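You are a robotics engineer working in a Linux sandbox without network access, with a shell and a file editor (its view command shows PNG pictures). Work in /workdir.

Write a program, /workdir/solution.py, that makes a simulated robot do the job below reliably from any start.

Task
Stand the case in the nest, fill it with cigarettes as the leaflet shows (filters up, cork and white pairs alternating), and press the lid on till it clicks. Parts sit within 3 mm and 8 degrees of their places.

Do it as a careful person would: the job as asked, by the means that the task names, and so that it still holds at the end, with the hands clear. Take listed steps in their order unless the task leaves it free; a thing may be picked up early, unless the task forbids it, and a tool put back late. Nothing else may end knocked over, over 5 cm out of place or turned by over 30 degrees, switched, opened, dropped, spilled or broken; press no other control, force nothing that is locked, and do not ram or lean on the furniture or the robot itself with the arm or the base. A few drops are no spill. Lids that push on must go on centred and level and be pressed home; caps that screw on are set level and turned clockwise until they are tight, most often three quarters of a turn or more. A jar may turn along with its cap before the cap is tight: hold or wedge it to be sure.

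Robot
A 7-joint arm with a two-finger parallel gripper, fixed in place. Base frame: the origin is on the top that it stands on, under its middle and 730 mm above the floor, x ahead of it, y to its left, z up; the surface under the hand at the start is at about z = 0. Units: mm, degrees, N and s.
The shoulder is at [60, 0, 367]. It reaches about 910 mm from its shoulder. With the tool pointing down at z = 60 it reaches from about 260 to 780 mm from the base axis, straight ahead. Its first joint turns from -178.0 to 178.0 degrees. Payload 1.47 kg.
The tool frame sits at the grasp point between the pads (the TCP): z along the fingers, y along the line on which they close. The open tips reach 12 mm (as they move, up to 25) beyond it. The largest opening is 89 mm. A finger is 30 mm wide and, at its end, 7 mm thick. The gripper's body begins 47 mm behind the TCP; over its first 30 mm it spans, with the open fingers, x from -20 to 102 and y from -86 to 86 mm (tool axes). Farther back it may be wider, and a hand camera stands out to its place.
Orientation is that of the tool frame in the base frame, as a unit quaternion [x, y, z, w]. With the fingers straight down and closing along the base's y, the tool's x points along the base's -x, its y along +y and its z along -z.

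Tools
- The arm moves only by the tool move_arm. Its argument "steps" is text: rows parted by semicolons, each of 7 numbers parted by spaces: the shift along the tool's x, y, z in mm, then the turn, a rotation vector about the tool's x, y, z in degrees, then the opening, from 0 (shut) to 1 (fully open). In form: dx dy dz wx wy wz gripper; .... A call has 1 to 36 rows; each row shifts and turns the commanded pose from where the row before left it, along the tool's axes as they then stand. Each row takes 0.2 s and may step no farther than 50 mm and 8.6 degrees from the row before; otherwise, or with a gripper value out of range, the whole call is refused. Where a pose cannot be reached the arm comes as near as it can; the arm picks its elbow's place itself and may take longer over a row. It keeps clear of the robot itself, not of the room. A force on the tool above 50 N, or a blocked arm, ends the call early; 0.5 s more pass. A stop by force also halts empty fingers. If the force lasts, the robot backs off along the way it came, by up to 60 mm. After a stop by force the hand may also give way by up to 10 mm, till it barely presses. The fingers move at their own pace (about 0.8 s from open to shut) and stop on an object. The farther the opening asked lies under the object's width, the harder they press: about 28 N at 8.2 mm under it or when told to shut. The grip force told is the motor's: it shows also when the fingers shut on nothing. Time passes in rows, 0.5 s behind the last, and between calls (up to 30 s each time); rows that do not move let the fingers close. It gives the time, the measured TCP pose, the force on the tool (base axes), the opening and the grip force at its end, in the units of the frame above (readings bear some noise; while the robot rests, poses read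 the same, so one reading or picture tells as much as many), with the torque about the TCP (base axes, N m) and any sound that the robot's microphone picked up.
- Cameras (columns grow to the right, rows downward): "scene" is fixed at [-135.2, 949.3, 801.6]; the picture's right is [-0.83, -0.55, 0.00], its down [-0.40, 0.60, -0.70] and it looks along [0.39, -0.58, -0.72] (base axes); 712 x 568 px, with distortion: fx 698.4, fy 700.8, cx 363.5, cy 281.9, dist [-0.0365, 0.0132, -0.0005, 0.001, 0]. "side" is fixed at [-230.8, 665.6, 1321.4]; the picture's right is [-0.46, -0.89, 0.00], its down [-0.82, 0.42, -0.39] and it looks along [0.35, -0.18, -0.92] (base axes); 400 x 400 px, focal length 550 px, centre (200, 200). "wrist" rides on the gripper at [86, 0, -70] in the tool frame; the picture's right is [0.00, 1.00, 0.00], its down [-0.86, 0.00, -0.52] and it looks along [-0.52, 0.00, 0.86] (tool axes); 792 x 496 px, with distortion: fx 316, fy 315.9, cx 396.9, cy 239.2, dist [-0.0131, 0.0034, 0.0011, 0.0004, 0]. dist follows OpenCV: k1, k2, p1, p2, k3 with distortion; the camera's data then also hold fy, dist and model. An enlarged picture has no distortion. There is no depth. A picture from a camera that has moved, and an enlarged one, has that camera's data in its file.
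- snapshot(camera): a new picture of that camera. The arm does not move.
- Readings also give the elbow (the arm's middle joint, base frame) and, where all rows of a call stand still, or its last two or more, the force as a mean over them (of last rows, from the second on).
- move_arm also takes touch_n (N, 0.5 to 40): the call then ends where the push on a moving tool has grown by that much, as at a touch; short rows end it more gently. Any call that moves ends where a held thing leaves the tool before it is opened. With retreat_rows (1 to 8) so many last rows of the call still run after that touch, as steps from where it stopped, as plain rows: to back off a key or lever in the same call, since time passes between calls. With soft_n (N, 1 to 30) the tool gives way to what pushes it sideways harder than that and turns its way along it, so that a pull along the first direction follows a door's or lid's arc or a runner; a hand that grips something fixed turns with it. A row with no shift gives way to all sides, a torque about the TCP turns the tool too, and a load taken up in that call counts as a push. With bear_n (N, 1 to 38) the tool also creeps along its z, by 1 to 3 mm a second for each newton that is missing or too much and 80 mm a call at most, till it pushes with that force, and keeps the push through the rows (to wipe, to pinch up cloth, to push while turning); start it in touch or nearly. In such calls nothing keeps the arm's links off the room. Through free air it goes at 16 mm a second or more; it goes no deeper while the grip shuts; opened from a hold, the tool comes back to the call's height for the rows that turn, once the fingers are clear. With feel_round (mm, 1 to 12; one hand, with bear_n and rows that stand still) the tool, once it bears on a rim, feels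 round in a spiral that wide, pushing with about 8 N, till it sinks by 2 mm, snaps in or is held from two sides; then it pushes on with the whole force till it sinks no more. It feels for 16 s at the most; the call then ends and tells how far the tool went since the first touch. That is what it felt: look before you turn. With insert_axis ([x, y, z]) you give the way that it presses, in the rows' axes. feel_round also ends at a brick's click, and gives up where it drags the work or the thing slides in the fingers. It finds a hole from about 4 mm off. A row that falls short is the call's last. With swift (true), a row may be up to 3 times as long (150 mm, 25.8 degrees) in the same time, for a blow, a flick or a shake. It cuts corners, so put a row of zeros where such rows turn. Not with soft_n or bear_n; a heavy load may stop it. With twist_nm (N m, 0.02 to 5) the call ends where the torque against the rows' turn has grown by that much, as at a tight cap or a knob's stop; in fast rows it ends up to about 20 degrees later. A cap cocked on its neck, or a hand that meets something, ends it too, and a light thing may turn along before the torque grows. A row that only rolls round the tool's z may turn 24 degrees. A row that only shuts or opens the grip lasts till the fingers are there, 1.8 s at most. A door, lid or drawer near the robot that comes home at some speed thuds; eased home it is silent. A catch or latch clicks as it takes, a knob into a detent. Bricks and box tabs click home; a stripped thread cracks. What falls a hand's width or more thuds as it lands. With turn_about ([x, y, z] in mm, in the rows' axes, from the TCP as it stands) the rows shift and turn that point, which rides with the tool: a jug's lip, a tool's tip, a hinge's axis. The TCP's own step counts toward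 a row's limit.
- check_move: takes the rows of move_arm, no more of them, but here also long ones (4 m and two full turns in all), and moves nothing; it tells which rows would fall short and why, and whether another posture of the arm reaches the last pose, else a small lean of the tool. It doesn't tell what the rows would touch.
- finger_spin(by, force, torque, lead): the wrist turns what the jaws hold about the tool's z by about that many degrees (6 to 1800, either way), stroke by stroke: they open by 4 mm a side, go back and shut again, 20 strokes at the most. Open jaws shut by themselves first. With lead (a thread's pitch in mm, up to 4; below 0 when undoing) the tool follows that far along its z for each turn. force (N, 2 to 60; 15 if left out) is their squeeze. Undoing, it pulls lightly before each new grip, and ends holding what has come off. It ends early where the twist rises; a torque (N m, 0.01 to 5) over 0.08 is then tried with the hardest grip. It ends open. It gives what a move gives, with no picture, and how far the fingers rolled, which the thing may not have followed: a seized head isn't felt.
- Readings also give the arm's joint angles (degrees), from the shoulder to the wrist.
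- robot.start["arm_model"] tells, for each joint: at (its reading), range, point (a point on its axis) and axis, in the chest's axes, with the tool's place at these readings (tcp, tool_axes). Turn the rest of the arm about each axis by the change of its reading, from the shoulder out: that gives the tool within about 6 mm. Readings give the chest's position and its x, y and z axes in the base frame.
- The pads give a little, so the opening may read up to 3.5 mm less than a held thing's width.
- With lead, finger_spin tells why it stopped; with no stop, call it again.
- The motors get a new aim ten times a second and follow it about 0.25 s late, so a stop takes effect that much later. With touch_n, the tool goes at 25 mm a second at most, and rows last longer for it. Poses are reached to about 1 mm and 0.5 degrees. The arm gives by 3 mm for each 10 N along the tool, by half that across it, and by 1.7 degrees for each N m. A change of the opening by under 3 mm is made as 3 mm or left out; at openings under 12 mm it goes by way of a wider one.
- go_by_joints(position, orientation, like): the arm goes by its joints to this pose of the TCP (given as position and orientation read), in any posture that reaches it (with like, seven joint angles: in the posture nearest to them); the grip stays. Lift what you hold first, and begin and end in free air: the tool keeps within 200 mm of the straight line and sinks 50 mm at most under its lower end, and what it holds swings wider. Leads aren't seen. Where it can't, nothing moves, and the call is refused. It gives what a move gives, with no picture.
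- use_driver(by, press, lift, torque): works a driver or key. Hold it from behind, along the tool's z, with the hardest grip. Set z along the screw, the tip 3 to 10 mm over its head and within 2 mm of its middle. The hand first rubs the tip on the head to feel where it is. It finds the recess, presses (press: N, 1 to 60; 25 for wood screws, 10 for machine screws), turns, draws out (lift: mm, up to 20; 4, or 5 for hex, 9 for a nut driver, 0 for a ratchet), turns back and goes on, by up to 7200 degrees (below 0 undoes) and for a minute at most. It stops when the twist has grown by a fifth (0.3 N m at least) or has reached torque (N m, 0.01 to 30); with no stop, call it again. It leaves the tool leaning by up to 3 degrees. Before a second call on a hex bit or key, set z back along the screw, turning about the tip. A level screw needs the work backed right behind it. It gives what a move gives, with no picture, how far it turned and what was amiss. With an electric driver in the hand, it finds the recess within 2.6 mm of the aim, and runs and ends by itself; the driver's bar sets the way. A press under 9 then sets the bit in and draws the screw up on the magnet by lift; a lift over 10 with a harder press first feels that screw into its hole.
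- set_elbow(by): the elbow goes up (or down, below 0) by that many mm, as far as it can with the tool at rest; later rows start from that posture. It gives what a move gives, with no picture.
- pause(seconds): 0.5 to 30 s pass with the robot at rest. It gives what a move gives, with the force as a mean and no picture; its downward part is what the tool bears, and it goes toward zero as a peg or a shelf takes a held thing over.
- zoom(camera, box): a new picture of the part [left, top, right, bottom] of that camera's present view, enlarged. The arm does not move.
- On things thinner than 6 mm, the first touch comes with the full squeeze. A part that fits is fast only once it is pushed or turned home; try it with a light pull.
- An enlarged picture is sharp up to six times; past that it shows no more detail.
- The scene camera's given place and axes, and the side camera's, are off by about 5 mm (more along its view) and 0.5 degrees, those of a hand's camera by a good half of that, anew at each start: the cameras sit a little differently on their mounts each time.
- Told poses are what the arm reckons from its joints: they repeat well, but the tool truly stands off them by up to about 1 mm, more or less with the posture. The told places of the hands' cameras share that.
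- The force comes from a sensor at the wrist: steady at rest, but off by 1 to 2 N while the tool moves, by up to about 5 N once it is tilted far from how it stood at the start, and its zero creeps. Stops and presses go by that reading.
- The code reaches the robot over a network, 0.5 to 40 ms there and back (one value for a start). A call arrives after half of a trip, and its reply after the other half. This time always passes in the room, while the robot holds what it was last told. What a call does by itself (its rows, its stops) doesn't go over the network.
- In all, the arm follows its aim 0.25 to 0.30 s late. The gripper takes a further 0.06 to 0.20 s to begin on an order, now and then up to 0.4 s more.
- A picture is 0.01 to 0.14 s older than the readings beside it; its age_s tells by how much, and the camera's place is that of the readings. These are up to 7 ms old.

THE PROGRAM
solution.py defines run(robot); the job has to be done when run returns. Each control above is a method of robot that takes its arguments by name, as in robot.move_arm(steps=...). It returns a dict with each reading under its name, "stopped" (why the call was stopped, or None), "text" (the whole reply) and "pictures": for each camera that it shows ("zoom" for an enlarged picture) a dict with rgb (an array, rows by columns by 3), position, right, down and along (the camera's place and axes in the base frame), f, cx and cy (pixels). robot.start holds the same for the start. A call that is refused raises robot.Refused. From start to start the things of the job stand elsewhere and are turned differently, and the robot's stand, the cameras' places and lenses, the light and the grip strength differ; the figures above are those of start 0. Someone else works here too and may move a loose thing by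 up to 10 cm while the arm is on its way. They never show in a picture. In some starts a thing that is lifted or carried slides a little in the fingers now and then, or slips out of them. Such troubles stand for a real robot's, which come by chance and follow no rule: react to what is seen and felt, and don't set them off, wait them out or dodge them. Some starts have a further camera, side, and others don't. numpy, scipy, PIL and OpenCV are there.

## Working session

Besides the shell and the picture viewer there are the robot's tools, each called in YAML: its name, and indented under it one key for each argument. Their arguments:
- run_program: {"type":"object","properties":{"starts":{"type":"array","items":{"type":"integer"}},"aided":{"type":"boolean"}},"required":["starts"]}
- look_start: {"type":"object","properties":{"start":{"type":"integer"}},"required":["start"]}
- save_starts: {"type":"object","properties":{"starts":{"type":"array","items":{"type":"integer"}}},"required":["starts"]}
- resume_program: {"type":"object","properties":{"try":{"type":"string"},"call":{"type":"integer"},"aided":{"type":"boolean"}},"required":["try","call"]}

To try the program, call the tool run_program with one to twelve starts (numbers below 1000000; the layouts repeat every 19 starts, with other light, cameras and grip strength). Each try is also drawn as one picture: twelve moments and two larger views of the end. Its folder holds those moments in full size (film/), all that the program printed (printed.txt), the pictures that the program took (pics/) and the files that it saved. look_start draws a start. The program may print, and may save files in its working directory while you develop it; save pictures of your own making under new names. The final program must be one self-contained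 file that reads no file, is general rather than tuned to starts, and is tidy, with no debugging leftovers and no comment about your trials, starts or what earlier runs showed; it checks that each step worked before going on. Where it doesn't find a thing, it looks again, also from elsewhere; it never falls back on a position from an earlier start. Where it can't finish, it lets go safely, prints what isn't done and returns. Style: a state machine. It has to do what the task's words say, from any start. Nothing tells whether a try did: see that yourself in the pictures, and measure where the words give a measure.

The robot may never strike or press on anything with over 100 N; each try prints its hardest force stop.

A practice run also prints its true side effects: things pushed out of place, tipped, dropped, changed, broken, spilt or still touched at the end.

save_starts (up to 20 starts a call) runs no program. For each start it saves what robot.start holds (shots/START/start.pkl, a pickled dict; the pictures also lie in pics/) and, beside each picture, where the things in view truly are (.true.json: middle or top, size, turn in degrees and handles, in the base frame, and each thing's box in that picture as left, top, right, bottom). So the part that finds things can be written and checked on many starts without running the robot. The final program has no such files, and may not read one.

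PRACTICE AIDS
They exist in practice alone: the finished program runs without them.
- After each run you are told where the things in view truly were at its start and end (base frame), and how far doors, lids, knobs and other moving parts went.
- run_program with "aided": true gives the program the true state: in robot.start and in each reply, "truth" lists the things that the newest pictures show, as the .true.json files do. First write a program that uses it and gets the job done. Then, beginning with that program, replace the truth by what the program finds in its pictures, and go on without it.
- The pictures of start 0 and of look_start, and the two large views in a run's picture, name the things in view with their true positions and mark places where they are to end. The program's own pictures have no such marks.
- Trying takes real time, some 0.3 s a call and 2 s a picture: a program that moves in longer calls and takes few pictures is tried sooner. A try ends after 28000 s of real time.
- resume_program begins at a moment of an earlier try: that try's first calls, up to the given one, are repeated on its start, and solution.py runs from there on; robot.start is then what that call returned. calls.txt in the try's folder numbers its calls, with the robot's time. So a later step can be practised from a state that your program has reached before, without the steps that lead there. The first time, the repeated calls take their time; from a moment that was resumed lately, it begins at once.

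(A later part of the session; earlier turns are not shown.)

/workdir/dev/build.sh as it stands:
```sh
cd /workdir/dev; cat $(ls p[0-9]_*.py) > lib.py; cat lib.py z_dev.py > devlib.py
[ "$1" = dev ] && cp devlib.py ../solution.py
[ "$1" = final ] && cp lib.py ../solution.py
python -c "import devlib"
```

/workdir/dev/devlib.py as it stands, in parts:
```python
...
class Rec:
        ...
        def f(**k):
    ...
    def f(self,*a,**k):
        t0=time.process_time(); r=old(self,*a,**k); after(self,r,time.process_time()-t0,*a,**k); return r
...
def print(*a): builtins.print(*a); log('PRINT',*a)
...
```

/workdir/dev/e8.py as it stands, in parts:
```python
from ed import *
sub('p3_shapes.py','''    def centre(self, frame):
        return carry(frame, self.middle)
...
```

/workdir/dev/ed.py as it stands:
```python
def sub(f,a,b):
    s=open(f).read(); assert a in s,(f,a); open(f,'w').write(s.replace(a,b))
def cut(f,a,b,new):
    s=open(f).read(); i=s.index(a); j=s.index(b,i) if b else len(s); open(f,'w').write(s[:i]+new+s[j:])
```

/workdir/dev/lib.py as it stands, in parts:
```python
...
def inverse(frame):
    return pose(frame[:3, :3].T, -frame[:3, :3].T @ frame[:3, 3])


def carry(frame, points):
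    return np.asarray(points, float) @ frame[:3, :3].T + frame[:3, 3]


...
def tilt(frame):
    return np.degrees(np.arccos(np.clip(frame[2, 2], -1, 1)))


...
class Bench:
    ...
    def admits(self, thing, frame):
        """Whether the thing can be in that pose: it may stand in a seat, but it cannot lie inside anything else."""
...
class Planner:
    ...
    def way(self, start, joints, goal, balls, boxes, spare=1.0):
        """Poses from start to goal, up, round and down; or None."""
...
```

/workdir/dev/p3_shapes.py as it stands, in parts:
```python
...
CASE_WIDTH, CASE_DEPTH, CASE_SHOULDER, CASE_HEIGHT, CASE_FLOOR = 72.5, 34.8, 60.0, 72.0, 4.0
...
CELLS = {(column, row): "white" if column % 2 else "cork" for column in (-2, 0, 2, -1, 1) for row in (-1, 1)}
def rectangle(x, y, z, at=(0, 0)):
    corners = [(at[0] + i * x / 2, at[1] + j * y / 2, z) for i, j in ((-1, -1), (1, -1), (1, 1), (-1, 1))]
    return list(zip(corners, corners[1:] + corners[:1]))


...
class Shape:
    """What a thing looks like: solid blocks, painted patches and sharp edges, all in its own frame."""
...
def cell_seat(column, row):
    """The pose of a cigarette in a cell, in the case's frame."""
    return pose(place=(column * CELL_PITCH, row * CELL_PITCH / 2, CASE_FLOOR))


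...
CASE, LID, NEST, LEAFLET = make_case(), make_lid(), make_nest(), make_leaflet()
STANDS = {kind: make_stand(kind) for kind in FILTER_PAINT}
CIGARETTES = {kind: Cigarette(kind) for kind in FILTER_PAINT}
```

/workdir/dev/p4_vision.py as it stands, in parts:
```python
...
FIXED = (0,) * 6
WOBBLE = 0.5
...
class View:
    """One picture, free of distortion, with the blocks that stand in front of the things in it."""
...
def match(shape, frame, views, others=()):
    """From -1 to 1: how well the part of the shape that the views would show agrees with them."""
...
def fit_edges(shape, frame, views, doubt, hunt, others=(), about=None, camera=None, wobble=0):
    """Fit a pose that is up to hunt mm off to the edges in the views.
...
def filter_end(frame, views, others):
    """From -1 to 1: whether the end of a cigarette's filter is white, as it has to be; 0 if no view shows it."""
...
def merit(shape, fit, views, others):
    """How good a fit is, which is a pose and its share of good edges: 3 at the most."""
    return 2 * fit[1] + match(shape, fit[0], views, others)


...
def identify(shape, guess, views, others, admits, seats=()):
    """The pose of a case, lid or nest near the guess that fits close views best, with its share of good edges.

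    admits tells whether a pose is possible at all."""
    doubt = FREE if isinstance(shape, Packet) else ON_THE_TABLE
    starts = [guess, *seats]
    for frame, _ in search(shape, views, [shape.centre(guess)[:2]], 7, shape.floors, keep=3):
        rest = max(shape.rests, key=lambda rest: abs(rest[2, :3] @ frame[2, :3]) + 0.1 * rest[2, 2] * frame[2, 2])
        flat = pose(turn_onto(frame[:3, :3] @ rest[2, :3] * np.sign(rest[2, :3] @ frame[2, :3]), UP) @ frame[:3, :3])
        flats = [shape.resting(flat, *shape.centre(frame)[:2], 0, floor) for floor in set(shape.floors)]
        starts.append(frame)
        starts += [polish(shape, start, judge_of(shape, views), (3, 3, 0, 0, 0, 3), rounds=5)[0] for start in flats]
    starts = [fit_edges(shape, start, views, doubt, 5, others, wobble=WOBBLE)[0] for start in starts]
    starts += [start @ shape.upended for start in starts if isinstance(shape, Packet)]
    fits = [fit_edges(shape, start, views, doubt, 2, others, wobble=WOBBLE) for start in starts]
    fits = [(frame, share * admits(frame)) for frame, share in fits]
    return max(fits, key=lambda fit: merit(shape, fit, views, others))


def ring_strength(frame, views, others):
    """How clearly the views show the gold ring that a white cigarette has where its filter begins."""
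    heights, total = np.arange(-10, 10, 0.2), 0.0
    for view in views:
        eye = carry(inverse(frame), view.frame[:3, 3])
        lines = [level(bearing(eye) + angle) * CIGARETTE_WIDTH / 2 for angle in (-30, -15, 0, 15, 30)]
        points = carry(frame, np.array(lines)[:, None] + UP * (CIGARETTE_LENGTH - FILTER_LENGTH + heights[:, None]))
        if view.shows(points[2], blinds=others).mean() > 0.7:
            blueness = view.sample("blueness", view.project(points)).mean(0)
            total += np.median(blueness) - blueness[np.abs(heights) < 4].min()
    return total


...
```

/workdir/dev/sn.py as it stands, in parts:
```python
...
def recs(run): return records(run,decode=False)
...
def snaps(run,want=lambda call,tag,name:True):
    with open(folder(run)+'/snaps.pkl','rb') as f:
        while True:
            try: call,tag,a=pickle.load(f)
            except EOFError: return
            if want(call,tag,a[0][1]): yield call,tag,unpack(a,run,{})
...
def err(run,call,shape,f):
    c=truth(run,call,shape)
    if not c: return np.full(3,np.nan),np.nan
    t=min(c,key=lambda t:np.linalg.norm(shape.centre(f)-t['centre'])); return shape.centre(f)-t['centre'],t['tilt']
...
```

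```bash
cd /workdir/dev && sed -n 343,436p p4_vision.py; cat > t_rim.py <<'E'
from sn import *
for call,tag,a in snaps('031_start22222',lambda c,t,n:t=='identify' and n=='lid' and c in (271,426,595,659)):
    shape,guess,views,others,r=a; f=r[0]@(LID.upended if call==271 else np.eye(4)); out=[]
    for wall in (1.5,2,2.25,2.5,2.75,3,3.25,3.5,4):
        M=Shape('m',[(LID.boxes[0],None)],50,rectangle(CASE_WIDTH-2*wall,CASE_DEPTH-2*wall,0))
        out.append('/'.join(f'{fit_edges(M,g,views,FIXED,0.8,others,wobble=WOBBLE)[1]:.2f}' for g in (f,f@LID.upended)))
    print(call,*out)
E
python t_rim.py
```

```text
def visible_outline(shape, frame, view, others, rough, margin):
    """The points of the outline that the view shows, with their pixels and their normals in the picture."""
    eye = view.frame[:3, 3]
    own, directions = shape.outline(carry(inverse(frame), eye), rough)
    points = carry(frame, own)
    seen = view.shows(points, margin, others)
    for box in shape.solids(frame):
        seen &= ~box.hides(eye, points, slack=0.8)
    pixels = view.project(points)
    along = view.project(points + directions @ frame[:3, :3].T) - pixels
    length = np.linalg.norm(along, axis=1, keepdims=True)
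    seen &= length[:, 0] > 0.2 * view.scale(shape.centre(frame))
    return own[seen], pixels[seen], along[seen, ::-1] * (1, -1) / length[seen]


def edge_judge(shape, frame, views, others):
    """A judge of poses near frame: how much of their outline runs along edges in the views."""
    def judge(frames):
        total = np.zeros(len(frames))
        for view, own, facing, field in evidence:
            seen = (inverse(view.frame) @ frames).astype(np.float32)
            pixels = view.pixels(own @ seen[:, :3, :3].transpose(0, 2, 1) + seen[:, None, :3, 3])
            total += np.einsum("npk,pk->n", field[view.index_of(pixels)], facing)
        return total

    evidence = []
    for view in views:
        own, _, normals = visible_outline(shape, frame, view, others, False, 0)
        facing = np.c_[normals[:, 0] ** 2 - normals[:, 1] ** 2, 2 * normals.prod(1)]
        field = view.edge_field(0.6 * view.scale(shape.centre(frame)))
        evidence.append((view, np.float32(own), np.float32(facing), field))
    return judge


def match_edges(shape, frame, view, hunt, reach, others=()):
    """Pair the visible points of the shape's outline with edges in the picture.

    The outline as a whole may lie up to hunt mm off, and each point up to reach mm more. Gives the points,
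    their normals in the picture, the edges' places along these, and how many points were tried."""
    scale = view.scale(shape.centre(frame))
    hunt, reach = hunt * scale, max(2.0, reach * scale)
    own, pixels, normals = visible_outline(shape, frame, view, others, hunt > 0, reach + 4)
    if not len(own):
        return own, pixels, np.zeros(0), 0
    ticks, strengths, offsets = edge_profiles(view, pixels, normals, hunt + reach)
    expected = np.zeros(len(own))
    if hunt:
        nearby = cv2.dilate(strengths, np.ones((1, 2 * int(reach) + 1)))
        nearby = cv2.GaussianBlur(nearby, (4 * int(reach) + 1, 1), reach)
        shifts = np.array([shift for shift in itertools.product(np.linspace(-hunt, hunt, 21), repeat=2)
                           if np.hypot(*shift) <= hunt])
        columns = np.round((shifts @ normals.T - ticks[0]) * 2).astype(int)
        votes = nearby[np.arange(len(own)), columns].sum(1) * (1 - 0.15 * (shifts ** 2).sum(1) / hunt ** 2)
        expected = normals @ shifts[votes.argmax()]
    away = (ticks - expected[:, None]) / reach
    pull = strengths * np.exp(-away ** 2) * (np.abs(away) <= 1)
    found = pull.max(1) > 0
    places = (pixels * normals).sum(1) + offsets[np.arange(len(own)), pull.argmax(1)]
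    return own[found], normals[found], places[found], len(own)


def edge_profiles(view, pixels, normals, span):
    """Along each normal, in steps of half a pixel: the strength of any edge there, and its exact place."""
    ticks = np.arange(-np.ceil(span) - 2, np.ceil(span) + 2.1, 0.5)
    profile = 0
    for side in (-1.5, 0, 1.5):
        spots = (pixels + normals[:, ::-1] * (side, -side))[:, None] + normals[:, None] * ticks[:, None]
        profile = profile + cv2.remap(view.smooth, spots.astype(np.float32), None, cv2.INTER_LINEAR,
                                      borderMode=cv2.BORDER_REPLICATE) / 3
    slope, ticks = np.linalg.norm(profile[:, 3:] - profile[:, :-3], axis=-1), ticks[1:-4] + 0.75
    before, here, after = slope[:, :-2], slope[:, 1:-1], slope[:, 2:]
    peaks = (here > before) & (here >= after) & (here > 0.13)
    bend = np.minimum(before - 2 * here + after, -1e-6)
    return ticks, peaks * np.sqrt(np.minimum(here, 1.5)), ticks + 0.25 * (before - after) / bend


def edge_errors(frame, view, matches, offset):
    """In mm, how far each point of the outline lies from the edge that it was paired with."""
    own, normals, places, _ = matches
    points, eye = carry(frame, own), view.told @ offset
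    depth = np.linalg.norm(points - eye[:3, 3], axis=1)
    return ((view.project(points, eye) * normals).sum(1) - places) * depth / view.focal


def least_squares(errors, doubt, tolerances, start):
    """The step that makes the errors small, outliers aside, and stays within about doubt of zero."""
    step, free = start.copy(), doubt > 0
    for tolerance in tolerances:
        now = errors(step)
        jacobian = np.array([(errors(step + 0.01 * unit) - now) / 0.01 for unit in np.eye(len(step))[free]]).T
        weights = 0.1 / (1 + (now / tolerance) ** 2) ** 2 / tolerances[-1] ** 2
        normal = jacobian.T * weights @ jacobian + np.diag(doubt[free] ** -2)
        step[free] -= np.linalg.solve(normal, jacobian.T * weights @ now + step[free] / doubt[free] ** 2)
    return step
271 0.59/0.98 0.60/0.97 0.69/0.93 0.74/0.00 0.73/0.07 0.69/0.07 0.70/0.11 0.74/0.15 0.98/0.08
426 0.67/0.50 0.81/0.50 0.56/0.50 0.80/0.50 0.64/0.50 0.51/0.50 0.67/0.50 0.55/0.50 0.63/0.50
595 0.51/0.50 1.00/0.50 0.92/0.50 0.66/0.50 0.68/0.50 0.86/0.50 0.74/0.50 0.45/0.50 0.52/0.50
659 0.50/0.04 0.50/0.05 0.50/0.05 0.50/0.04 0.50/0.03 0.50/0.03 0.50/0.03 0.50/0.03 0.50/0.04
```

```bash
cd /workdir/dev && python - <<'E'
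from ed import *
sub('p4_vision.py','''    starts += [start @ shape.upended for start in starts if isinstance(shape, Packet)]
''','')
sub('p4_vision.py','''    fits = [(frame, share * admits(frame)) for frame, share in fits]
    return max(fits, key=lambda fit: merit(shape, fit, views, others))
''','''    fits = [(frame, share * admits(frame)) for frame, share in fits]
    frame, share = max(fits, key=lambda fit: merit(shape, fit, views, others))
    return right_way_up(frame, views, others) if shape is LID else frame, share


def right_way_up(frame, views, others):
    """The lid's outline is the same either way up. Its print and the inner rim of its open end tell the way."""
    def evidence(way):
        return match(LID, way, views, others) + fit_edges(LID_MOUTH, way, views, FIXED, 0.8, others, wobble=WOBBLE)[1]
    return max(frame, frame @ LID.upended, key=evidence)
''')
sub('p3_shapes.py','''STANDS = {kind: make_stand''','''LID_MOUTH = Shape("mouth", [(LID.boxes[0], None)], 50, rectangle(66.7, 29, 0))
STANDS = {kind: make_stand''')
E
awk 'length>120' p[0-9]*.py; sh build.sh; cat > t_flip.py <<'E'
import sys,glob
from sn import *
runs=[d.split('/')[-1] for d in sorted(glob.glob('/workdir/runs/02[2-8]_*')+glob.glob('/workdir/runs/03*'))][int(sys.argv[1])::2]
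for run in runs:
  try:
    for call,tag,a in snaps(run,lambda c,t,n:t=='identify' and n=='lid'):
        shape,guess,views,others,r=a
        if r[1]<.55: continue
        e,tl=err(run,call,shape,r[0])
        if np.isnan(tl) or np.linalg.norm(e)>10: continue
        f=min(r[0],r[0]@LID.upended,key=lambda f:abs(tilt(f)-tl)-5*(f is r[0]))
        ev=[(match(LID,w,views,others),fit_edges(LID_MOUTH,w,views,FIXED,0.8,others,wobble=WOBBLE)[1]) for w in (f,f@LID.upended)]
        print(f'{sum(ev[0])-sum(ev[1]):.2f}',run,call,f'tilt {tilt(f):.0f} true {tl} q {r[1]:.2f}',np.round(ev,2).ravel().tolist())
  except FileNotFoundError: pass
E
export OMP_NUM_THREADS=1; (timeout 500 python t_flip.py 0 > /tmp/f0 & timeout 500 python t_flip.py 1 > /tmp/f1; wait); cat /tmp/f0 /tmp/f1 | sort -n | head -24; cat /tmp/f0 /tmp/f1 | wc -l
```

```text
-0.31 031_start22222 632 tilt 90 true 90 q 0.97 [0.93, 0.0, 0.55, 0.68]
-0.27 023_start62 336 tilt 90 true 90 q 0.86 [0.98, 0.0, 0.62, 0.63]
-0.26 028_start109 43 tilt 90 true 90 q 0.94 [0.77, 0.0, 0.51, 0.52]
-0.22 027_start105 45 tilt 90 true 90 q 0.98 [0.92, 0.0, 0.56, 0.58]
-0.22 028_start109 319 tilt 90 true 90 q 0.98 [0.92, 0.0, 0.54, 0.59]
-0.18 031_start23456 297 tilt 90 true 90 q 0.95 [0.93, 0.0, 0.57, 0.54]
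-0.17 022_start60 318 tilt 104 true 105 q 0.95 [0.77, 0.63, 0.63, 0.93]
-0.15 022_start54 71 tilt 94 true 94 q 0.78 [1.0, 0.35, 0.67, 0.83]
-0.12 022_start60 335 tilt 90 true 90 q 0.90 [0.86, 0.0, 0.52, 0.46]
-0.11 023_start68 291 tilt 105 true 107 q 0.87 [1.02, 0.53, 0.69, 0.96]
-0.11 028_start114 321 tilt 89 true 90 q 0.87 [0.89, 0.6, 0.6, 1.0]
-0.10 023_start65 41 tilt 84 true 84 q 0.98 [0.86, 0.64, 0.59, 1.0]
-0.09 023_start67 301 tilt 90 true 90 q 0.97 [0.94, 0.12, 0.58, 0.56]
-0.09 028_start111 45 tilt 96 true 94 q 0.81 [1.02, 0.57, 0.68, 1.0]
-0.08 023_start67 42 tilt 92 true 90 q 0.70 [0.95, 0.21, 0.6, 0.64]
-0.08 026_start98 328 tilt 110 true 110 q 0.80 [0.99, 0.57, 0.67, 0.96]
-0.08 028_start110 45 tilt 90 true 90 q 0.97 [0.98, 0.52, 0.65, 0.93]
-0.07 023_start65 312 tilt 84 true 84 q 0.98 [0.89, 0.66, 0.61, 1.0]
-0.06 026_start95 354 tilt 89 true 90 q 0.82 [0.91, 0.64, 0.61, 1.0]
-0.05 026_start97 376 tilt 107 true 107 q 0.92 [1.02, 0.55, 0.69, 0.93]
-0.03 031_start21111 274 tilt 106 true 107 q 0.92 [1.01, 0.57, 0.68, 0.93]
-0.03 031_start25007 278 tilt 104 true 104 q 0.89 [1.0, 0.55, 0.68, 0.9]
-0.00 023_start68 279 tilt 107 true 109 q 0.88 [1.01, 0.63, 0.68, 0.96]
-0.00 028_start116 45 tilt 106 true 107 q 0.91 [0.99, 0.63, 0.65, 0.97]
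223
```

```bash
cd /workdir/dev && python - <<'E'
from ed import *
cut('p4_vision.py','def right_way_up','def ring_strength','''def way_up(frame, views, others):
    """How much speaks for the lid being this way up: its print, and in views from an end the inner rim of its mouth."""
    rays = [carry(inverse(frame), view.frame[:3, 3]) - LID.middle for view in views]
    rims = [fit_edges(LID_MOUTH, frame, [view], FIXED, 0.8, others, wobble=WOBBLE)[1]
            for view, ray in zip(views, rays) if abs(ray[2]) > 0.75 * np.linalg.norm(ray)]
    return match(LID, frame, views, others) + sum(rims) / len(views)


''')
sub('p4_vision.py','''    return right_way_up(frame, views, others) if shape is LID else frame, share
''','''    if shape is LID:
        frame = max(frame, frame @ LID.upended, key=lambda way: way_up(way, views, others))
    return frame, share
''')
sub('t_flip.py',"ev=[(match(LID,w,views,others),fit_edges(LID_MOUTH,w,views,FIXED,0.8,others,wobble=WOBBLE)[1]) for","ev=[(match(LID,w,views,others),way_up(w,views,others)-match(LID,w,views,others)) for")
E
awk 'length>120' p[0-9]*.py; sh build.sh; export OMP_NUM_THREADS=1; (timeout 500 python t_flip.py 0 > /tmp/f0 & timeout 500 python t_flip.py 1 > /tmp/f1; wait); cat /tmp/f0 /tmp/f1 | sort -n | head -14; cat /tmp/f0 /tmp/f1 | wc -l;  cat /tmp/f0 /tmp/f1 | grep "true 1[678][0-9]"
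```

```text
0.01 031_start22222 442 tilt 177 true 180 q 0.76 [0.78, 0.47, 0.74, 0.5]
0.07 031_start22222 595 tilt 180 true 180 q 0.98 [0.85, 0.53, 0.81, 0.5]
0.10 031_start22222 426 tilt 180 true 180 q 0.82 [0.79, 0.57, 0.76, 0.5]
0.14 022_start60 318 tilt 104 true 105 q 0.95 [0.77, 0.0, 0.63, 0.0]
0.16 022_start61 308 tilt 73 true 73 q 0.92 [0.78, 0.0, 0.62, 0.0]
0.16 022_start61 41 tilt 73 true 73 q 0.96 [0.78, 0.0, 0.62, 0.0]
0.16 023_start62 316 tilt 171 true 180 q 0.86 [0.95, 0.66, 0.95, 0.5]
0.16 026_start99 45 tilt 73 true 73 q 0.90 [0.81, 0.0, 0.64, 0.0]
0.17 022_start60 42 tilt 104 true 105 q 0.95 [0.79, 0.0, 0.62, 0.0]
0.17 026_start99 306 tilt 73 true 73 q 0.93 [0.81, 0.0, 0.64, 0.0]
0.17 031_start20007 45 tilt 90 true 90 q 0.85 [0.78, 0.0, 0.61, 0.0]
0.18 022_start57 41 tilt 90 true 90 q 0.95 [0.8, 0.0, 0.62, 0.0]
0.18 030_start4750 43 tilt 89 true 90 q 0.88 [0.77, 0.0, 0.59, 0.0]
0.19 028_start114 43 tilt 89 true 90 q 0.78 [0.78, 0.0, 0.6, 0.0]
223
0.16 023_start62 316 tilt 171 true 180 q 0.86 [0.95, 0.66, 0.95, 0.5]
0.10 031_start22222 426 tilt 180 true 180 q 0.82 [0.79, 0.57, 0.76, 0.5]
0.01 031_start22222 442 tilt 177 true 180 q 0.76 [0.78, 0.47, 0.74, 0.5]
0.07 031_start22222 595 tilt 180 true 180 q 0.98 [0.85, 0.53, 0.81, 0.5]
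```

```bash
cd /workdir/dev && python - <<'E'
from ed import *
cut('p4_vision.py','def way_up','def ring_strength','''def way_up(frame, views, others):
    """How much speaks for the lid being this way up: its print, and the inner rim in views that face its mouth."""
    rays = [carry(inverse(frame), view.frame[:3, 3]) - LID.middle for view in views]
    rims = [fit_edges(LID_MOUTH, frame, [view], FIXED, 0.8, others, wobble=WOBBLE)[1] - 0.28
            for view, ray in zip(views, rays) if ray[2] < -0.75 * np.linalg.norm(ray)]
    return match(LID, frame, views, others) + sum(rims) / len(views)


''')
E
awk 'length>120' p[0-9]*.py; sh build.sh; export OMP_NUM_THREADS=1; (timeout 500 python t_flip.py 0 > /tmp/f0 & timeout 500 python t_flip.py 1 > /tmp/f1; wait); cat /tmp/f0 /tmp/f1 | sort -n | head -6; cat /tmp/f0 /tmp/f1 | grep "true [0-3] " | sort -n | head -4;  cat /tmp/f0 /tmp/f1 | grep "true 1[678][0-9]"
cat > t_fe3.py <<'E'
from sn import *
from rp import records
run='031_start20103'
for call,tag,a in snaps(run,lambda c,t,n:c==267 and t=='target'):
    shape,frame,views,doubt,hunt,others,about,r=a
    for i in (263,265,267,290,292):
        P=recs(run)[i][2]['pictures']
        if not P: continue
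        p=dict(list(P.values())[0]); p['rgb']=cv2.imdecode(p['rgb'],1); v=View(p,views[0].camera)
        print(i,[round(float(filter_end(r[0]@cell_seat(*cell),[v],[])),2) for cell in CELLS])
E
python t_fe3.py
```

```text
0.14 022_start60 318 tilt 104 true 105 q 0.95 [0.77, 0.0, 0.63, 0.0]
0.14 026_start101 350 tilt 1 true 0 q 0.94 [0.99, 0.0, 0.93, -0.08]
0.14 026_start95 390 tilt 0 true 0 q 0.76 [0.99, 0.0, 0.93, -0.08]
0.14 028_start116 345 tilt 1 true 0 q 0.75 [0.93, 0.0, 0.91, -0.12]
0.15 026_start95 380 tilt 0 true 0 q 0.73 [0.98, 0.0, 0.93, -0.1]
0.15 028_start116 334 tilt 1 true 0 q 0.75 [0.93, 0.0, 0.91, -0.14]
0.14 026_start101 350 tilt 1 true 0 q 0.94 [0.99, 0.0, 0.93, -0.08]
0.14 026_start95 390 tilt 0 true 0 q 0.76 [0.99, 0.0, 0.93, -0.08]
0.14 028_start116 345 tilt 1 true 0 q 0.75 [0.93, 0.0, 0.91, -0.12]
0.15 026_start95 380 tilt 0 true 0 q 0.73 [0.98, 0.0, 0.93, -0.1]
0.38 023_start62 316 tilt 171 true 180 q 0.86 [0.95, 0.38, 0.95, 0.0]
0.32 031_start22222 426 tilt 180 true 180 q 0.82 [0.79, 0.29, 0.76, 0.0]
0.23 031_start22222 442 tilt 177 true 180 q 0.76 [0.78, 0.19, 0.74, 0.0]
0.29 031_start22222 595 tilt 180 true 180 q 0.98 [0.85, 0.25, 0.81, 0.0]
263 [1.0, 0.0, 1.0, 1.0, 1.0, 1.0, 1.0, 1.0, 1.0, 1.0]
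265 [1.0, 1.0, 1.0, 1.0, 1.0, 1.0, 1.0, 1.0, 1.0, 1.0]
267 [1.0, 1.0, 1.0, 1.0, 1.0, 1.0, 1.0, 1.0, 1.0, 1.0]
290 [1.0, 1.0, 1.0, 1.0, 1.0, 1.0, 1.0, 1.0, 1.0, 1.0]
292 [1.0, 1.0, 1.0, 1.0, 1.0, 1.0, 1.0, 1.0, 1.0, 1.0]
```

```bash
cd /workdir/dev && ls && cat build.sh && wc -l p[0-9]*.py z_dev.py
```

```text
bench49.pkl
build.sh
chk.py
devlib.py
e1.py
e10.py
e2.py
e3.py
e4.py
e5.py
e6.py
e7.py
e8.py
e9.py
ed.py
ld.py
lib.py
log.txt
mont.py
mv.py
old
p1_geometry.py
p2_arm.py
p3_shapes.py
p4_vision.py
p5_bench.py
p6_planner.py
p7_eyes.py
p8_job.py
par.sh
rect.py
resnap.py
rp.py
slides.py
sn.py
st.py
t_anchor.py
t_anchor2.py
t_cal.py
t_cal2.py
t_close.py
t_dims.py
t_e4e.py
t_end.py
t_fe.py
t_fe2.py
t_fe3.py
t_flip.py
t_h4.py
t_held.py
t_held2.py
t_held3.py
t_id.py
t_lid.py
t_lid2.py
t_lid3.py
t_lid4.py
t_lid5.py
t_lid6.py
t_lying.py
t_plan.py
t_rim.py
t_sq.py
t_st.py
t_st2.py
t_st3.py
t_stick.py
t_sug.py
t_sug2.py
t_sug3.py
t_survey.py
t_util.py
v.py
v16
v2.py
v3.py
why.py
why2.py
why3.py
why4.py
why5.py
why6.py
why7.py
x_feel.py
x_pm.py
xlib.py
z_dev.py
cd /workdir/dev; cat $(ls p[0-9]_*.py) > lib.py; cat lib.py z_dev.py > devlib.py
[ "$1" = dev ] && cp devlib.py ../solution.py
[ "$1" = final ] && cp lib.py ../solution.py
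python -c "import devlib"
   179 p1_geometry.py
   199 p2_arm.py
   264 p3_shapes.py
   588 p4_vision.py
   247 p5_bench.py
   265 p6_planner.py
   249 p7_eyes.py
   363 p8_job.py
   132 z_dev.py
  2486 total
```

```bash
cd /workdir/dev && sh build.sh dev && cat z_dev.py && python -c "
for s in [30001,30117,31234,32345,33456,34567,35678,36789,37890,38901,40012,41123,42000,43210]: print(s, s%19)"
```

```text
# ================= DEV ONLY
import pickle, time, builtins, traceback
np.set_printoptions(linewidth=200,precision=1,suppress=True)
LOG=[]; REC=[]; CTX={}
def log(*a):
    LOG.append(f"[{len(REC)-1}] "+' '.join(str(x) for x in a))
    if not CTX.get('replay'): open('log.txt','a').write(LOG[-1]+'\n')
def keep(n,k,r):
    REC.append(n)
    if 'truth' in r: CTX['truth']=r['truth']
    if not CTX.get('replay'):
        with open('rec.pkl','ab') as f: pickle.dump((n,k,{**r,'pictures':{a:{**p,'rgb':cv2.imencode('.png',p['rgb'])[1]} for a,p in (r.get('pictures') or {}).items()}}),f)
DROPS={}   # name -> (chance per carry, most)
def sabotage(k):
    job=CTX.get('job'); held=job and job.arm.holding and job.bench.held
    if not held or set(k)!={'steps'}: return False
    name=held.shape.name.split()[-1]; p,most=DROPS.get(name,(0,0)); rows=k['steps'].split('; ')
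    rnd=CTX.setdefault('rnd',np.random.default_rng(int(job.robot.start['pictures']['scene']['rgb'].sum())))
    if len(rows)<4 or CTX.get(name,0)>=most or rnd.random()>p/2: return False
    CTX[name]=CTX.get(name,0)+1; g=float(rows[0].split()[-1]); r=int(rnd.integers(2,len(rows)+1))
    k['steps']='; '.join(rows[:min(r,28)]+[f'0 0 0 0 0 0 {min(1,g+0.2):.3f}']*5+[f'0 0 0 0 0 0 {g:.3f}']*3)
    return True
class Rec:
    def __init__(s,robot): s.r=robot; s.start=robot.start; s.Refused=robot.Refused; keep('start',{},robot.start)
    def __getattr__(s,n):
        def f(**k):
            drop=n=='move_arm' and sabotage(k)
            try:
                r=getattr(s.r,n)(**k)
                if drop: r={**r,'stopped':'DELIBERATE DROP'}
            except s.Refused as e: keep(n,k,{'refused':str(e)}); log('REFUSED',n,e); raise
            keep(n,k,r)
            if r.get('stopped') or r.get('heard'): log('  REPLY',n,(r['stopped'] or '').replace('the force on the tool changed by as much as was asked','touch').split('; the commanded')[0][:160],r.get('position'),'|',r.get('heard'), r.get('contact_force'),r.get('width'))
            return r
        return f
def truth_err(shape,frame):
    T=CTX.get('truth')
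    if T is None: return ''
    T=T['things'] if isinstance(T,dict) else T
    key={'case':'cigarette case','lid':'case lid','nest':'packing nest'}.get(shape.name,shape.name.replace(' stand',' tip stand').replace(' cig','-tipped cig'))
    c=[t for t in T if t['name']==key and 'centre' in t]
    if not c: return ''
    t=min(c,key=lambda t:np.linalg.norm(shape.centre(frame)-t['centre']))
    return f"err {shape.centre(frame)-t['centre']} tilt {t['tilt']}"
def spy(cls,name,after):
    old=getattr(cls,name)
    def f(self,*a,**k):
        t0=time.process_time(); r=old(self,*a,**k); after(self,r,time.process_time()-t0,*a,**k); return r
    f.__name__=name; setattr(cls,name,f)
def desc(tag,shape,prior,fit,views,others):
    f,q=fit
    log(tag,shape.name,shape.centre(f),f'tilt {tilt(f):.1f} moved',shape.centre(f)-shape.centre(prior),f'{gap(shape.nearest_twin(f,prior),prior)[1]:.1f}deg q{q:.2f} m{match(shape,f,views,others):.2f}',truth_err(shape,f))
def pack(x):
    if isinstance(x,View): return ('view',x.index,x.name,x.camera.offset.copy(),x.camera.table,pack(x.blinds))
    if isinstance(x,Box): return ('box',x.low,x.high,x.frame)
    if isinstance(x,Shape): return ('shape',x.name)
    if isinstance(x,list): return [pack(y) for y in x]
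    return x
def snap(tag,*a):
    if CTX.get('replay') and not CTX.get('snapto'): return
    with open(CTX.get('snapto','snaps.pkl'),'ab') as f: pickle.dump((len(REC)-1,tag.strip(),[pack(x) for x in a]),f)
_view=Eyes.view
def view(s,name,picture):
    v=_view(s,name,picture); v.index,v.name=len(REC)-1,name; return v
Eyes.view=view
_sug=Bench.suggestions
def suggestions(s,thing,views,area):
    r=_sug(s,thing,views,area); snap('suggest',thing.shape,views,area,[b for o in s.rivals(thing) for b in o.solids()],s.screens(),r); return r
Bench.suggestions=suggestions
_refine=refine
def refine(shape,frame,views,doubt,hunt,others,about=None,wobble=0):
    r=_refine(shape,frame,views,doubt,hunt,others,about,wobble)
    tag={IN_THE_FINGERS:f'  held({len(views)})',IN_A_CELL:'incell',IN_THE_RACK:'racked',IN_PLACE:'  target',ON_THE_TABLE:'  target',JUST_SEEN:'confirm',FREE:'  heldfree'}.get(doubt)
    if tag: desc(tag,shape,frame,r,views,others); snap(tag,shape,frame,views,doubt,hunt,others,about,r)
    return r
_ident=identify
def identify(shape,guess,views,others,admits,seats=()):
    r=_ident(shape,guess,views,others,admits,seats); desc('identify',shape,guess,r,views,others); snap('identify',shape,guess,views,others,r); return r
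_ids=identify_stick
def identify_stick(shape,guess,views,others):
    r=_ids(shape,guess,views,others); desc('idstick',shape,guess,r,views,others); snap('idstick',shape,guess,views,others,r); return r
_idst=identify_stand
def identify_stand(shape,guess,views,others):
    r=_idst(shape,guess,views,others); desc('idstand',shape,guess,r,views,others); return r
_fit=fit_edges
def fit_edges(shape,frame,views,doubt,hunt,others=(),about=None,camera=None,wobble=0):
    r=_fit(shape,frame,views,doubt,hunt,others,about,camera,wobble)
    if camera and len(views)==1: log('  scene',shape.name,f'q{r[1]:.2f}')
    return r
_fc=fit_camera
def fit_camera(shape,place,views):
    r=_fc(shape,place,views); camera=views[0].camera
    desc('calib',shape,r[0],r,views,()); snap('calib',shape,r[0],views,r); log('  cam',camera.offset[:3,3],np.round(turn_vector(camera.offset[:3,:3])*10))
    return r
def _ch(s,r,t,thing,goals,sight=None,skew=False):
    if not r: return log('choose',thing.shape.name,len(goals),'NONE',f'{t:.1f}s')
    a,b=thing.frame@r[0].tool,r[1]@r[0].held
    log('choose',thing.shape.name,len(goals),f'w{r[0].width:.0f}/{r[0].opening:.0f} skew {gap(r[0].tool,r[0].held)[1]:.0f} lean {180-tilt(a):.0f}/{180-tilt(b):.0f} head {bearing(a[:3,0]):.0f}/{bearing(b[:3,0]):.0f} to',r[1][:3,3],f'{t:.1f}s')
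spy(Planner,'choose',_ch)
spy(Bench,'suggestions',lambda s,r,t,thing,v,a:log('suggest',thing.shape.name,*[thing.shape.centre(f).round() for f in r[:4]],f'{t:.1f}s',truth_err(thing.shape,r[0]) if r else ''))
spy(Planner,'stroke',lambda s,r,t,thing:log('stroke',r and (r[0][:3,3],r[1][:3,3],round(180-tilt(r[0]))),f'{t:.1f}s'))
spy(Eyes,'inspect',lambda s,r,t:log('inspect',len(s.bench.filling()),f'{t:.1f}s'))
spy(Arm,'untwist',lambda s,r,t,*a:log('untwist',s.joints))
spy(Job,'feel_way',lambda s,r,t:log('felt',s.arm.tool[2,3]-s.errand.tool_over(0)[2,3]))
spy(Arm,'grip',lambda s,r,t,*a:log('grip',r,s.width))
spy(Job,'lower',lambda s,r,t,*a,**k:log('lowered',s.bench.held.shape.name,s.bench.held.frame[:3,3],s.arm.force))
SHIFTS=False   # falsify beliefs, as if someone had moved a thing
_fetch=Job.fetch
def fetch(s):
    if SHIFTS:
        rnd=CTX.setdefault('rnd2',np.random.default_rng(int(s.robot.start['pictures']['scene']['rgb'].sum())+1))
        n=CTX['fetches']=CTX.get('fetches',0)+1
        plan=CTX.setdefault('shifts',{1:rnd.choice(['nest','thing']),int(rnd.integers(3,8)):'base',int(rnd.integers(9,13)):'base'})
        what=plan.get(n); t={'nest':s.bench.nest,'thing':s.errand.thing,'base':s.errand.thing.base or s.errand.thing}.get(what)
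        if t:
            for _ in range(200):
                by=level(rnd.uniform(0,360))*rnd.uniform(15,100); c=t.centre
                f=shifted(pose(place=c)@flat_pose(0,0,0,rnd.uniform(-15,15))@pose(place=-c)@t.frame,by)
                pts=carry(f,np.vstack([b.skin(15) for b in t.shape.boxes]))
                if all(b.distance(pts).min()>3 for b in s.bench.obstacles(*s.bench.pack(t))): t.frame=f; log('PRINT SHIFT',t.shape.name,by); break
    return _fetch(s)
Job.fetch=fetch
def print(*a): builtins.print(*a); log('PRINT',*a)
def run(robot):
    t0=time.process_time()
    try: CTX['job']=job=Job(Rec(robot)); job.run()
    except Exception: log(traceback.format_exc()); builtins.print(traceback.format_exc()[-600:])
    finally:
        import resource
        builtins.print(f'calls {len(REC)} cpu {time.process_time()-t0:.0f} mem {resource.getrusage(0).ru_maxrss//1000}')
30001 0
30117 2
31234 17
32345 7
33456 16
34567 6
35678 15
36789 5
37890 4
38901 8
40012 17
41123 7
42000 10
43210 4
```

```bash
cd /workdir/dev && cat p8_job.py
```

```text
# ---------------------------------------------------------------- the job

PATIENCE = 14
PRESS_FORCES = (12, 18, 24, 31, 38)


class Errand:
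    """A thing that is to go to a seat: a pose in the target, or in the base frame if there is no target.

    It is lined up at each of the heights over the seat, has to get within enough of the seat,
    and may fall by as much as drop if the fingers have no room to go lower."""

    def __init__(self, thing, target, seat, heights, enough, drop=0, sight=None):
        self.thing, self.target, self.seat, self.sight = thing, target, seat, sight
        self.heights, self.enough, self.drop = heights, enough, drop
        self.grasp, self.failures = None, 0

    @classmethod
    def aside(cls, thing, goal):
        """The errand of setting a thing down on the table, or a cigarette into a rack."""
        racked = isinstance(thing.shape, Cigarette) and tilt(goal) < 45
        return cls(thing, None, goal, [55], 22) if racked else cls(thing, None, goal, [40], 30)

    def over(self, height):
        return raised(self.target.frame @ self.seat if self.target else self.seat, height)

    def tool_over(self, height):
        return self.over(height) @ inverse(self.thing.local)

    def height(self):
        """How far the thing is over its seat."""
        return self.thing.frame[2, 3] - self.over(0)[2, 3]

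    def goals(self):
        return [self.over(self.drop) @ twin for twin in self.thing.shape.twins]

    def adopt(self, goal):
        """Of the seat's twins, settle on the one that goes with this goal."""
        self.seat = self.seat @ inverse(self.over(self.drop)) @ goal


class Job:
    """The state machine. Each state is a method that returns the next state.

    The main line is survey, calibrate, seat_case, fill, inspect, cover, press, finish. seat_case, fill and cover
    check their step; as long as it is not done they go by fetch, deliver (or shove) and carry_on.
    A setback leads to recover, and from there to park or put_down if the held thing cannot be delivered."""

    def __init__(self, robot):
        self.robot, self.arm, self.bench = robot, Arm(robot), Bench()
        self.planner = Planner(self.arm, self.bench)
        self.eyes = Eyes(robot, self.arm, self.bench, self.planner)
        self.errand, self.calibrated, self.inspected = None, False, False
        self.progress = self.tries = self.presses = 0

    def run(self):
        state = self.survey
        while state and self.tries < 2 * PATIENCE:
            try:
                state = state()
            except (Setback, self.robot.Refused, ValueError) as setback:
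                print(f"{state.__name__}: {setback}")
                self.tries += 1
                state = self.recover
        self.report()

    def note_progress(self, steps):
        if steps > self.progress:
            self.progress, self.tries, self.planner.whim = steps, 0, 0

    # ---- states

    def survey(self):
        """Find all things roughly."""
        bench, eyes, scene = self.bench, self.eyes, self.eyes.lenses["scene"].frame
        watched = scene[:3, 3] - scene[:3, 2] * scene[2, 3] / scene[2, 2]
        bench.things = []
        self.arm.opening = FULL_OPENING
        self.arm.slide(UP * max(0, HIGH - self.arm.tool[2, 3]))
        views = eyes.survey(bearing(watched - self.arm.kinematics.shoulder) + 20 * np.sin(2.0 * self.tries))
        stands = find_stands(views, (*watched[:2], 800))
        if not stands:
            raise Setback("the stands are not to be found")
        middle = np.mean([frame[:2, 3] for frame in stands.values()], axis=0)
        leaflet = find_leaflet(views, (*middle, 450))
        if leaflet is None:
            raise Setback("the leaflet is not to be found")
        bench.leaflet = bench.add(LEAFLET, leaflet)
        bench.stands = [bench.add(STANDS[kind], frame) for kind, frame in stands.items()]
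        bench.cigarettes = [bench.add(CIGARETTES[stand.shape.kind], stand.frame @ slot, stand)
                            for stand in bench.stands for slot in stand.shape.slots]
        for stand in bench.stands:
            views += eyes.scan(stand.centre)
        found = []
        for shape in (NEST, CASE, LID):
            guesses = bench.suggestions(Thing(shape, None), views, (*middle, 550))
            if not guesses:
                raise Setback(f"the {shape.name} is not to be found")
            found.append(bench.add(shape, guesses[0]))
        bench.nest, bench.case, bench.lid = found
        bench.ground = Ground(views, bench.obstacles())
        return self.calibrate

    def calibrate(self):
        """Learn how the cameras sit, then measure the things that the hand will come near."""
        bench = self.bench
        self.eyes.calibrate()
        bench.case.sure = bench.lid.sure = False
        for thing in (*bench.stands, bench.lid):
            self.eyes.locate(thing)
        self.calibrated = True
        return self.seat_case

    def seat_case(self):
        bench = self.bench
        self.eyes.update(bench.nest, bench.case)
        if bench.sits(bench.case):
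            return self.fill
        self.errand = Errand(bench.case, bench.nest, CASE_SEAT, [58, 33], 10)
        return self.fetch

    def fill(self):
        bench, shoulder = self.bench, self.arm.kinematics.shoulder
        self.eyes.update(*bench.stands, *bench.cigarettes)
        filling = bench.filling()
        self.note_progress(1 + len(filling))
        empty = [cell for cell in CELLS if cell not in filling]
        if not empty:
            return self.cover if self.inspected else self.inspect
        self.inspected = False
        mouths = {cell: carry(bench.case.frame @ cell_seat(*cell), UP * (CASE_HEIGHT - CASE_FLOOR + 1))
                  for cell in empty if cell[0] == empty[0][0]}
        cell = min(mouths, key=lambda cell: np.linalg.norm(mouths[cell] - shoulder))
        spare = [thing for thing in bench.cigarettes
                 if thing.shape.kind == CELLS[cell] and thing not in filling.values()]
        spare.sort(key=lambda thing: (thing.snags, thing.base in bench.stands, np.linalg.norm(thing.centre - shoulder)))
        self.errand = Errand(spare[0], bench.case, cell_seat(*cell), [114, 76], 54, drop=41, sight=mouths[cell])
        return self.fetch

    def inspect(self):
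        """Before the lid hides them: see that all cigarettes stand in their cells with their filters up."""
        self.eyes.inspect()
        self.inspected = True
        if len(self.bench.filling()) < len(CELLS):
            raise Setback("a cigarette is missed in its cell, and needs a closer look")
        return self.cover

    def cover(self):
        """Put the lid on and press it. It is taken off again only if it neither goes home nor clicks."""
        bench, clicked = self.bench, self.arm.clicks
        self.eyes.locate(bench.lid)
        home = bench.sits(bench.lid)
        if bench.sits(bench.lid, 9.5, 8):
            if self.presses < (1 if home and clicked else 3):
                return self.press
            if home or clicked:
                return self.finish
        self.errand = Errand(bench.lid, bench.case, LID_SEAT, [80, 54], 6)
        return self.fetch

    def press(self):
        """Press on the middle of the lid with the shut fingers, harder and harder till it clicks."""
        arm, lid = self.arm, self.bench.lid
        above = carry(lid.frame, UP * LID_HEIGHT) + UP * (finger_reach(0) + 15)
        tools = [pose(hand_axes(bearing(lid.frame[:3, 0]) + angle), above) for angle in range(0, 360, 90)]
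        arm.open_to(0)
        self.travel(*sorted(tools[::2], key=self.planner.strain), *tools[1::2])
        if arm.slide(-UP * 22, 2.5, touch_n=4):
            raise Setback("the fingers did not meet the lid")
        self.presses += 1
        for force in PRESS_FORCES:
            arm.follow([arm.aim] * 8, bear_n=force)
            if arm.clicks:
                break
        arm.slide(UP * 60)
        arm.open_to(FULL_OPENING)
        return self.cover

    def finish(self):
        """Get the hand well clear."""
        self.arm.slide(UP * max(0, 300 - self.arm.tool[2, 3]))

    def carry_on(self):
        """With empty fingers: go through the steps from the first, unless too many tries have failed."""
        if self.tries > PATIENCE:
            return self.finish
        return self.seat_case if self.calibrated else self.survey

    def fetch(self):
        """Pick up the errand's thing. If no grasp serves for its seat, it is to be set down in a handier way first."""
        errand, thing = self.errand, self.errand.thing
        self.tries += 1
        plan = self.planner.choose(thing, errand.goals(), errand.sight)
        if plan:
            errand.adopt(plan[1])
        else:
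            options = itertools.product((False, True), self.planner.waystations(thing))
            plan = next(filter(None, (self.planner.choose(thing, goals, skew=skew) for skew, goals in options)), None)
            if not plan:
                return self.shove
            errand = self.errand = Errand.aside(thing, plan[1])
        errand.grasp = plan[0]
        self.pick(thing, errand.grasp)
        self.arm.clicks = self.presses = 0
        return self.deliver

    def shove(self):
        """The errand's thing cannot be taken where it lies. If it is a cigarette, push it into the open."""
        arm, thing = self.arm, self.errand.thing
        stroke = isinstance(thing.shape, Cigarette) and thing.base is None and self.planner.stroke(thing)
        if not stroke:
            thing.sure, thing.snags = False, thing.snags + 1
            raise Setback(f"the {thing.shape.name} cannot be taken")
        start, end = stroke
        arm.opening = 0
        self.travel(backed(start, APPROACH / 2))
        arm.follow(line(arm.aim, start, 5) + line(start, end, 5), touch_n=4)
        thing.frame, thing.sure = shifted(thing.frame, (arm.tool - start)[:3, 3] * (1, 1, 0)), False
        arm.slide(-arm.tool[:3, 2] * APPROACH)
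        return self.carry_on

    def deliver(self):
        """Bring the held thing into its seat and let go."""
        bench, errand, thing = self.bench, self.errand, self.errand.thing
        self.lower()
        self.let_go()
        if errand.target is bench.case and isinstance(thing.shape, Cigarette):
            thing.put(errand.over(0), bench.case)
            self.eyes.confirm(thing, np.vstack([thing.corners[1::2], bench.case.solids()[-1].corners()]), IN_A_CELL, 2)
        return self.carry_on

    def recover(self):
        """Get the hand clear and go on from what the setback has left."""
        arm, bench, errand, thing = self.arm, self.bench, self.errand, self.bench.held
        self.planner.whim += 2
        if thing and not arm.holding:
            thing.put(raised(thing.frame, -thing.corners[:, 2].min()))
            bench.held, thing.sure = None, False
        arm.slide(UP * np.clip(280 - arm.tool[2, 3], 0, 60), 15)
        if not bench.held:
            return self.carry_on
        errand.failures += 1
        if errand.target and errand.failures <= 2:
            self.eyes.update(errand.target)
            goal = self.planner.placing(errand.goals(), errand.grasp)
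            if goal is not None and (errand.target is bench.nest or bench.sits(bench.case)):
                errand.adopt(goal)
                return self.deliver
        return self.park

    def park(self):
        """Set the held thing down, to begin with it anew."""
        errand, thing = self.errand, self.errand.thing
        for goals in self.planner.waystations(thing) if errand.failures <= 4 else ():
            goal = self.planner.placing(goals, errand.grasp)
            if goal is not None:
                self.errand = Errand.aside(thing, goal)
                self.errand.grasp, self.errand.failures = errand.grasp, errand.failures
                return self.deliver
        return self.put_down

    def put_down(self):
        """Lower the held thing where it is till it touches, and let go."""
        self.arm.slide(-UP * self.bench.held.corners[:, 2].min(), 4, touch_n=3)
        self.let_go()
        return self.carry_on

    def report(self):
        """Print what is not done."""
        bench, undone = self.bench, []
        if not (self.calibrated and bench.sits(bench.case)):
            undone.append("the case is not in the nest")
        missing = len(CELLS) - (len(bench.filling()) if self.calibrated else 0)
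        if missing:
            undone.append(f"{missing} of the cells have no cigarette of their kind")
        if not (self.calibrated and bench.sits(bench.lid) and self.arm.clicks):
            undone.append("the lid has not clicked home")
        print("Not done: " + "; ".join(undone) if undone else "Done: the case is filled and shut.")

    # ---- handling

    def travel(self, *goals):
        """Go to the first of the goals to which there is a free way."""
        if not self.planner.go(goals):
            self.planner.go_home()
            if not self.planner.go(goals):
                raise Setback("there is no free way")

    def pick(self, thing, grasp):
        arm, bench, shape, rise = self.arm, self.bench, thing.shape, thing.rise
        arm.opening = grasp.opening
        self.travel(backed(thing.frame @ grasp.tool, APPROACH))
        self.eyes.confirm(thing, thing.corners, IN_THE_RACK if thing.base in bench.stands else JUST_SEEN, 4)
        tool = thing.frame @ grasp.tool
        lined_up, near = backed(tool, APPROACH - 12), backed(tool, 3)
        arm.follow(line(arm.aim, lined_up, 5) + line(lined_up, near, 5), touch_n=5)
        arrived = gap(arm.tool, near)[0] < 2.5 and arm.move(tool)
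        if not (arrived and arm.grip(grasp.width, shape.squeeze)):
            thing.sure = False
            self.withdraw(grasp)
            raise Setback(f"the fingers {'missed' if arrived else 'met something on their way to'} the {shape.name}")
        across = arm.tool[:3, 1]
        thing.put(shifted(tool, across * (across @ (arm.tool - tool)[:3, 3])) @ inverse(grasp.held), arm)
        bench.held = thing
        if not arm.slide(UP * rise, 15):
            raise Setback(f"the {shape.name} does not come free")

    def lower(self):
        """Line the held thing up over its seat, and lower it till it touches or the fingers have no more room."""
        arm, errand = self.arm, self.errand
        self.travel(errand.tool_over(errand.heights[0]))
        for offset in (0, 1.8, -1.8, 3.2, -3.2):
            for height in errand.heights[-1 if offset else 0:]:
                self.line_up(height)
            boxes, balls = self.bench.obstacles(), sweep_balls(errand.grasp.opening, errand.grasp.width)
            ends = range(-1, errand.drop + 1, 2)
            end = next((end for end in ends if room([errand.tool_over(end)], balls, boxes) > 4), ends[-1])
            aside = offset * level(bearing(np.cross(arm.tool[:3, 1], UP)))
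            start, inside, last = (shifted(errand.tool_over(z), aside) for z in (height, height - 16, end))
            arm.follow([start] + line(start, inside, 2) + line(inside, last, 5), touch_n=4)
            if errand.thing is self.bench.lid and errand.enough <= errand.height() < 16:
                self.feel_way()
            if errand.height() < errand.enough:
                return
            arm.slide(UP * (start[2, 3] - arm.tool[2, 3]), 10)
        if errand.target:
            errand.target.sure = False
        raise Setback(f"the {errand.thing.shape.name} does not go in")

    def feel_way(self):
        """The lid rests on the case's collar: feel round till it sinks over it."""
        self.arm.follow([self.arm.aim] * 2, bear_n=9, feel_round=4, insert_axis=(-self.arm.tool[2, :3]).tolist())

    def line_up(self, height):
        """Bring the held thing to that height over its seat, and look till it is seen to be there."""
        arm, errand = self.arm, self.errand
        for _ in range(4):
            expected = errand.tool_over(height)
            free = arm.move(expected, 5, touch_n=3)
            if not free:
                arm.slide(UP * 10)
            if not self.eyes.compare(errand.target) and errand.target:
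                raise Setback(f"the {errand.thing.shape.name} cannot be made out in the fingers")
            if free and gap(expected, errand.tool_over(height))[0] < 3:
                arm.move(errand.tool_over(height))
                return
        raise Setback(f"the {errand.thing.shape.name} cannot be lined up")

    def let_go(self):
        thing, self.bench.held = self.bench.held, None
        thing.put(thing.frame)
        thing.sure = False
        self.withdraw(self.errand.grasp)

    def withdraw(self, grasp):
        self.arm.open_to(grasp.opening)
        self.arm.slide(-self.arm.tool[:3, 2] * APPROACH)


def run(robot):
    Job(robot).run()
```

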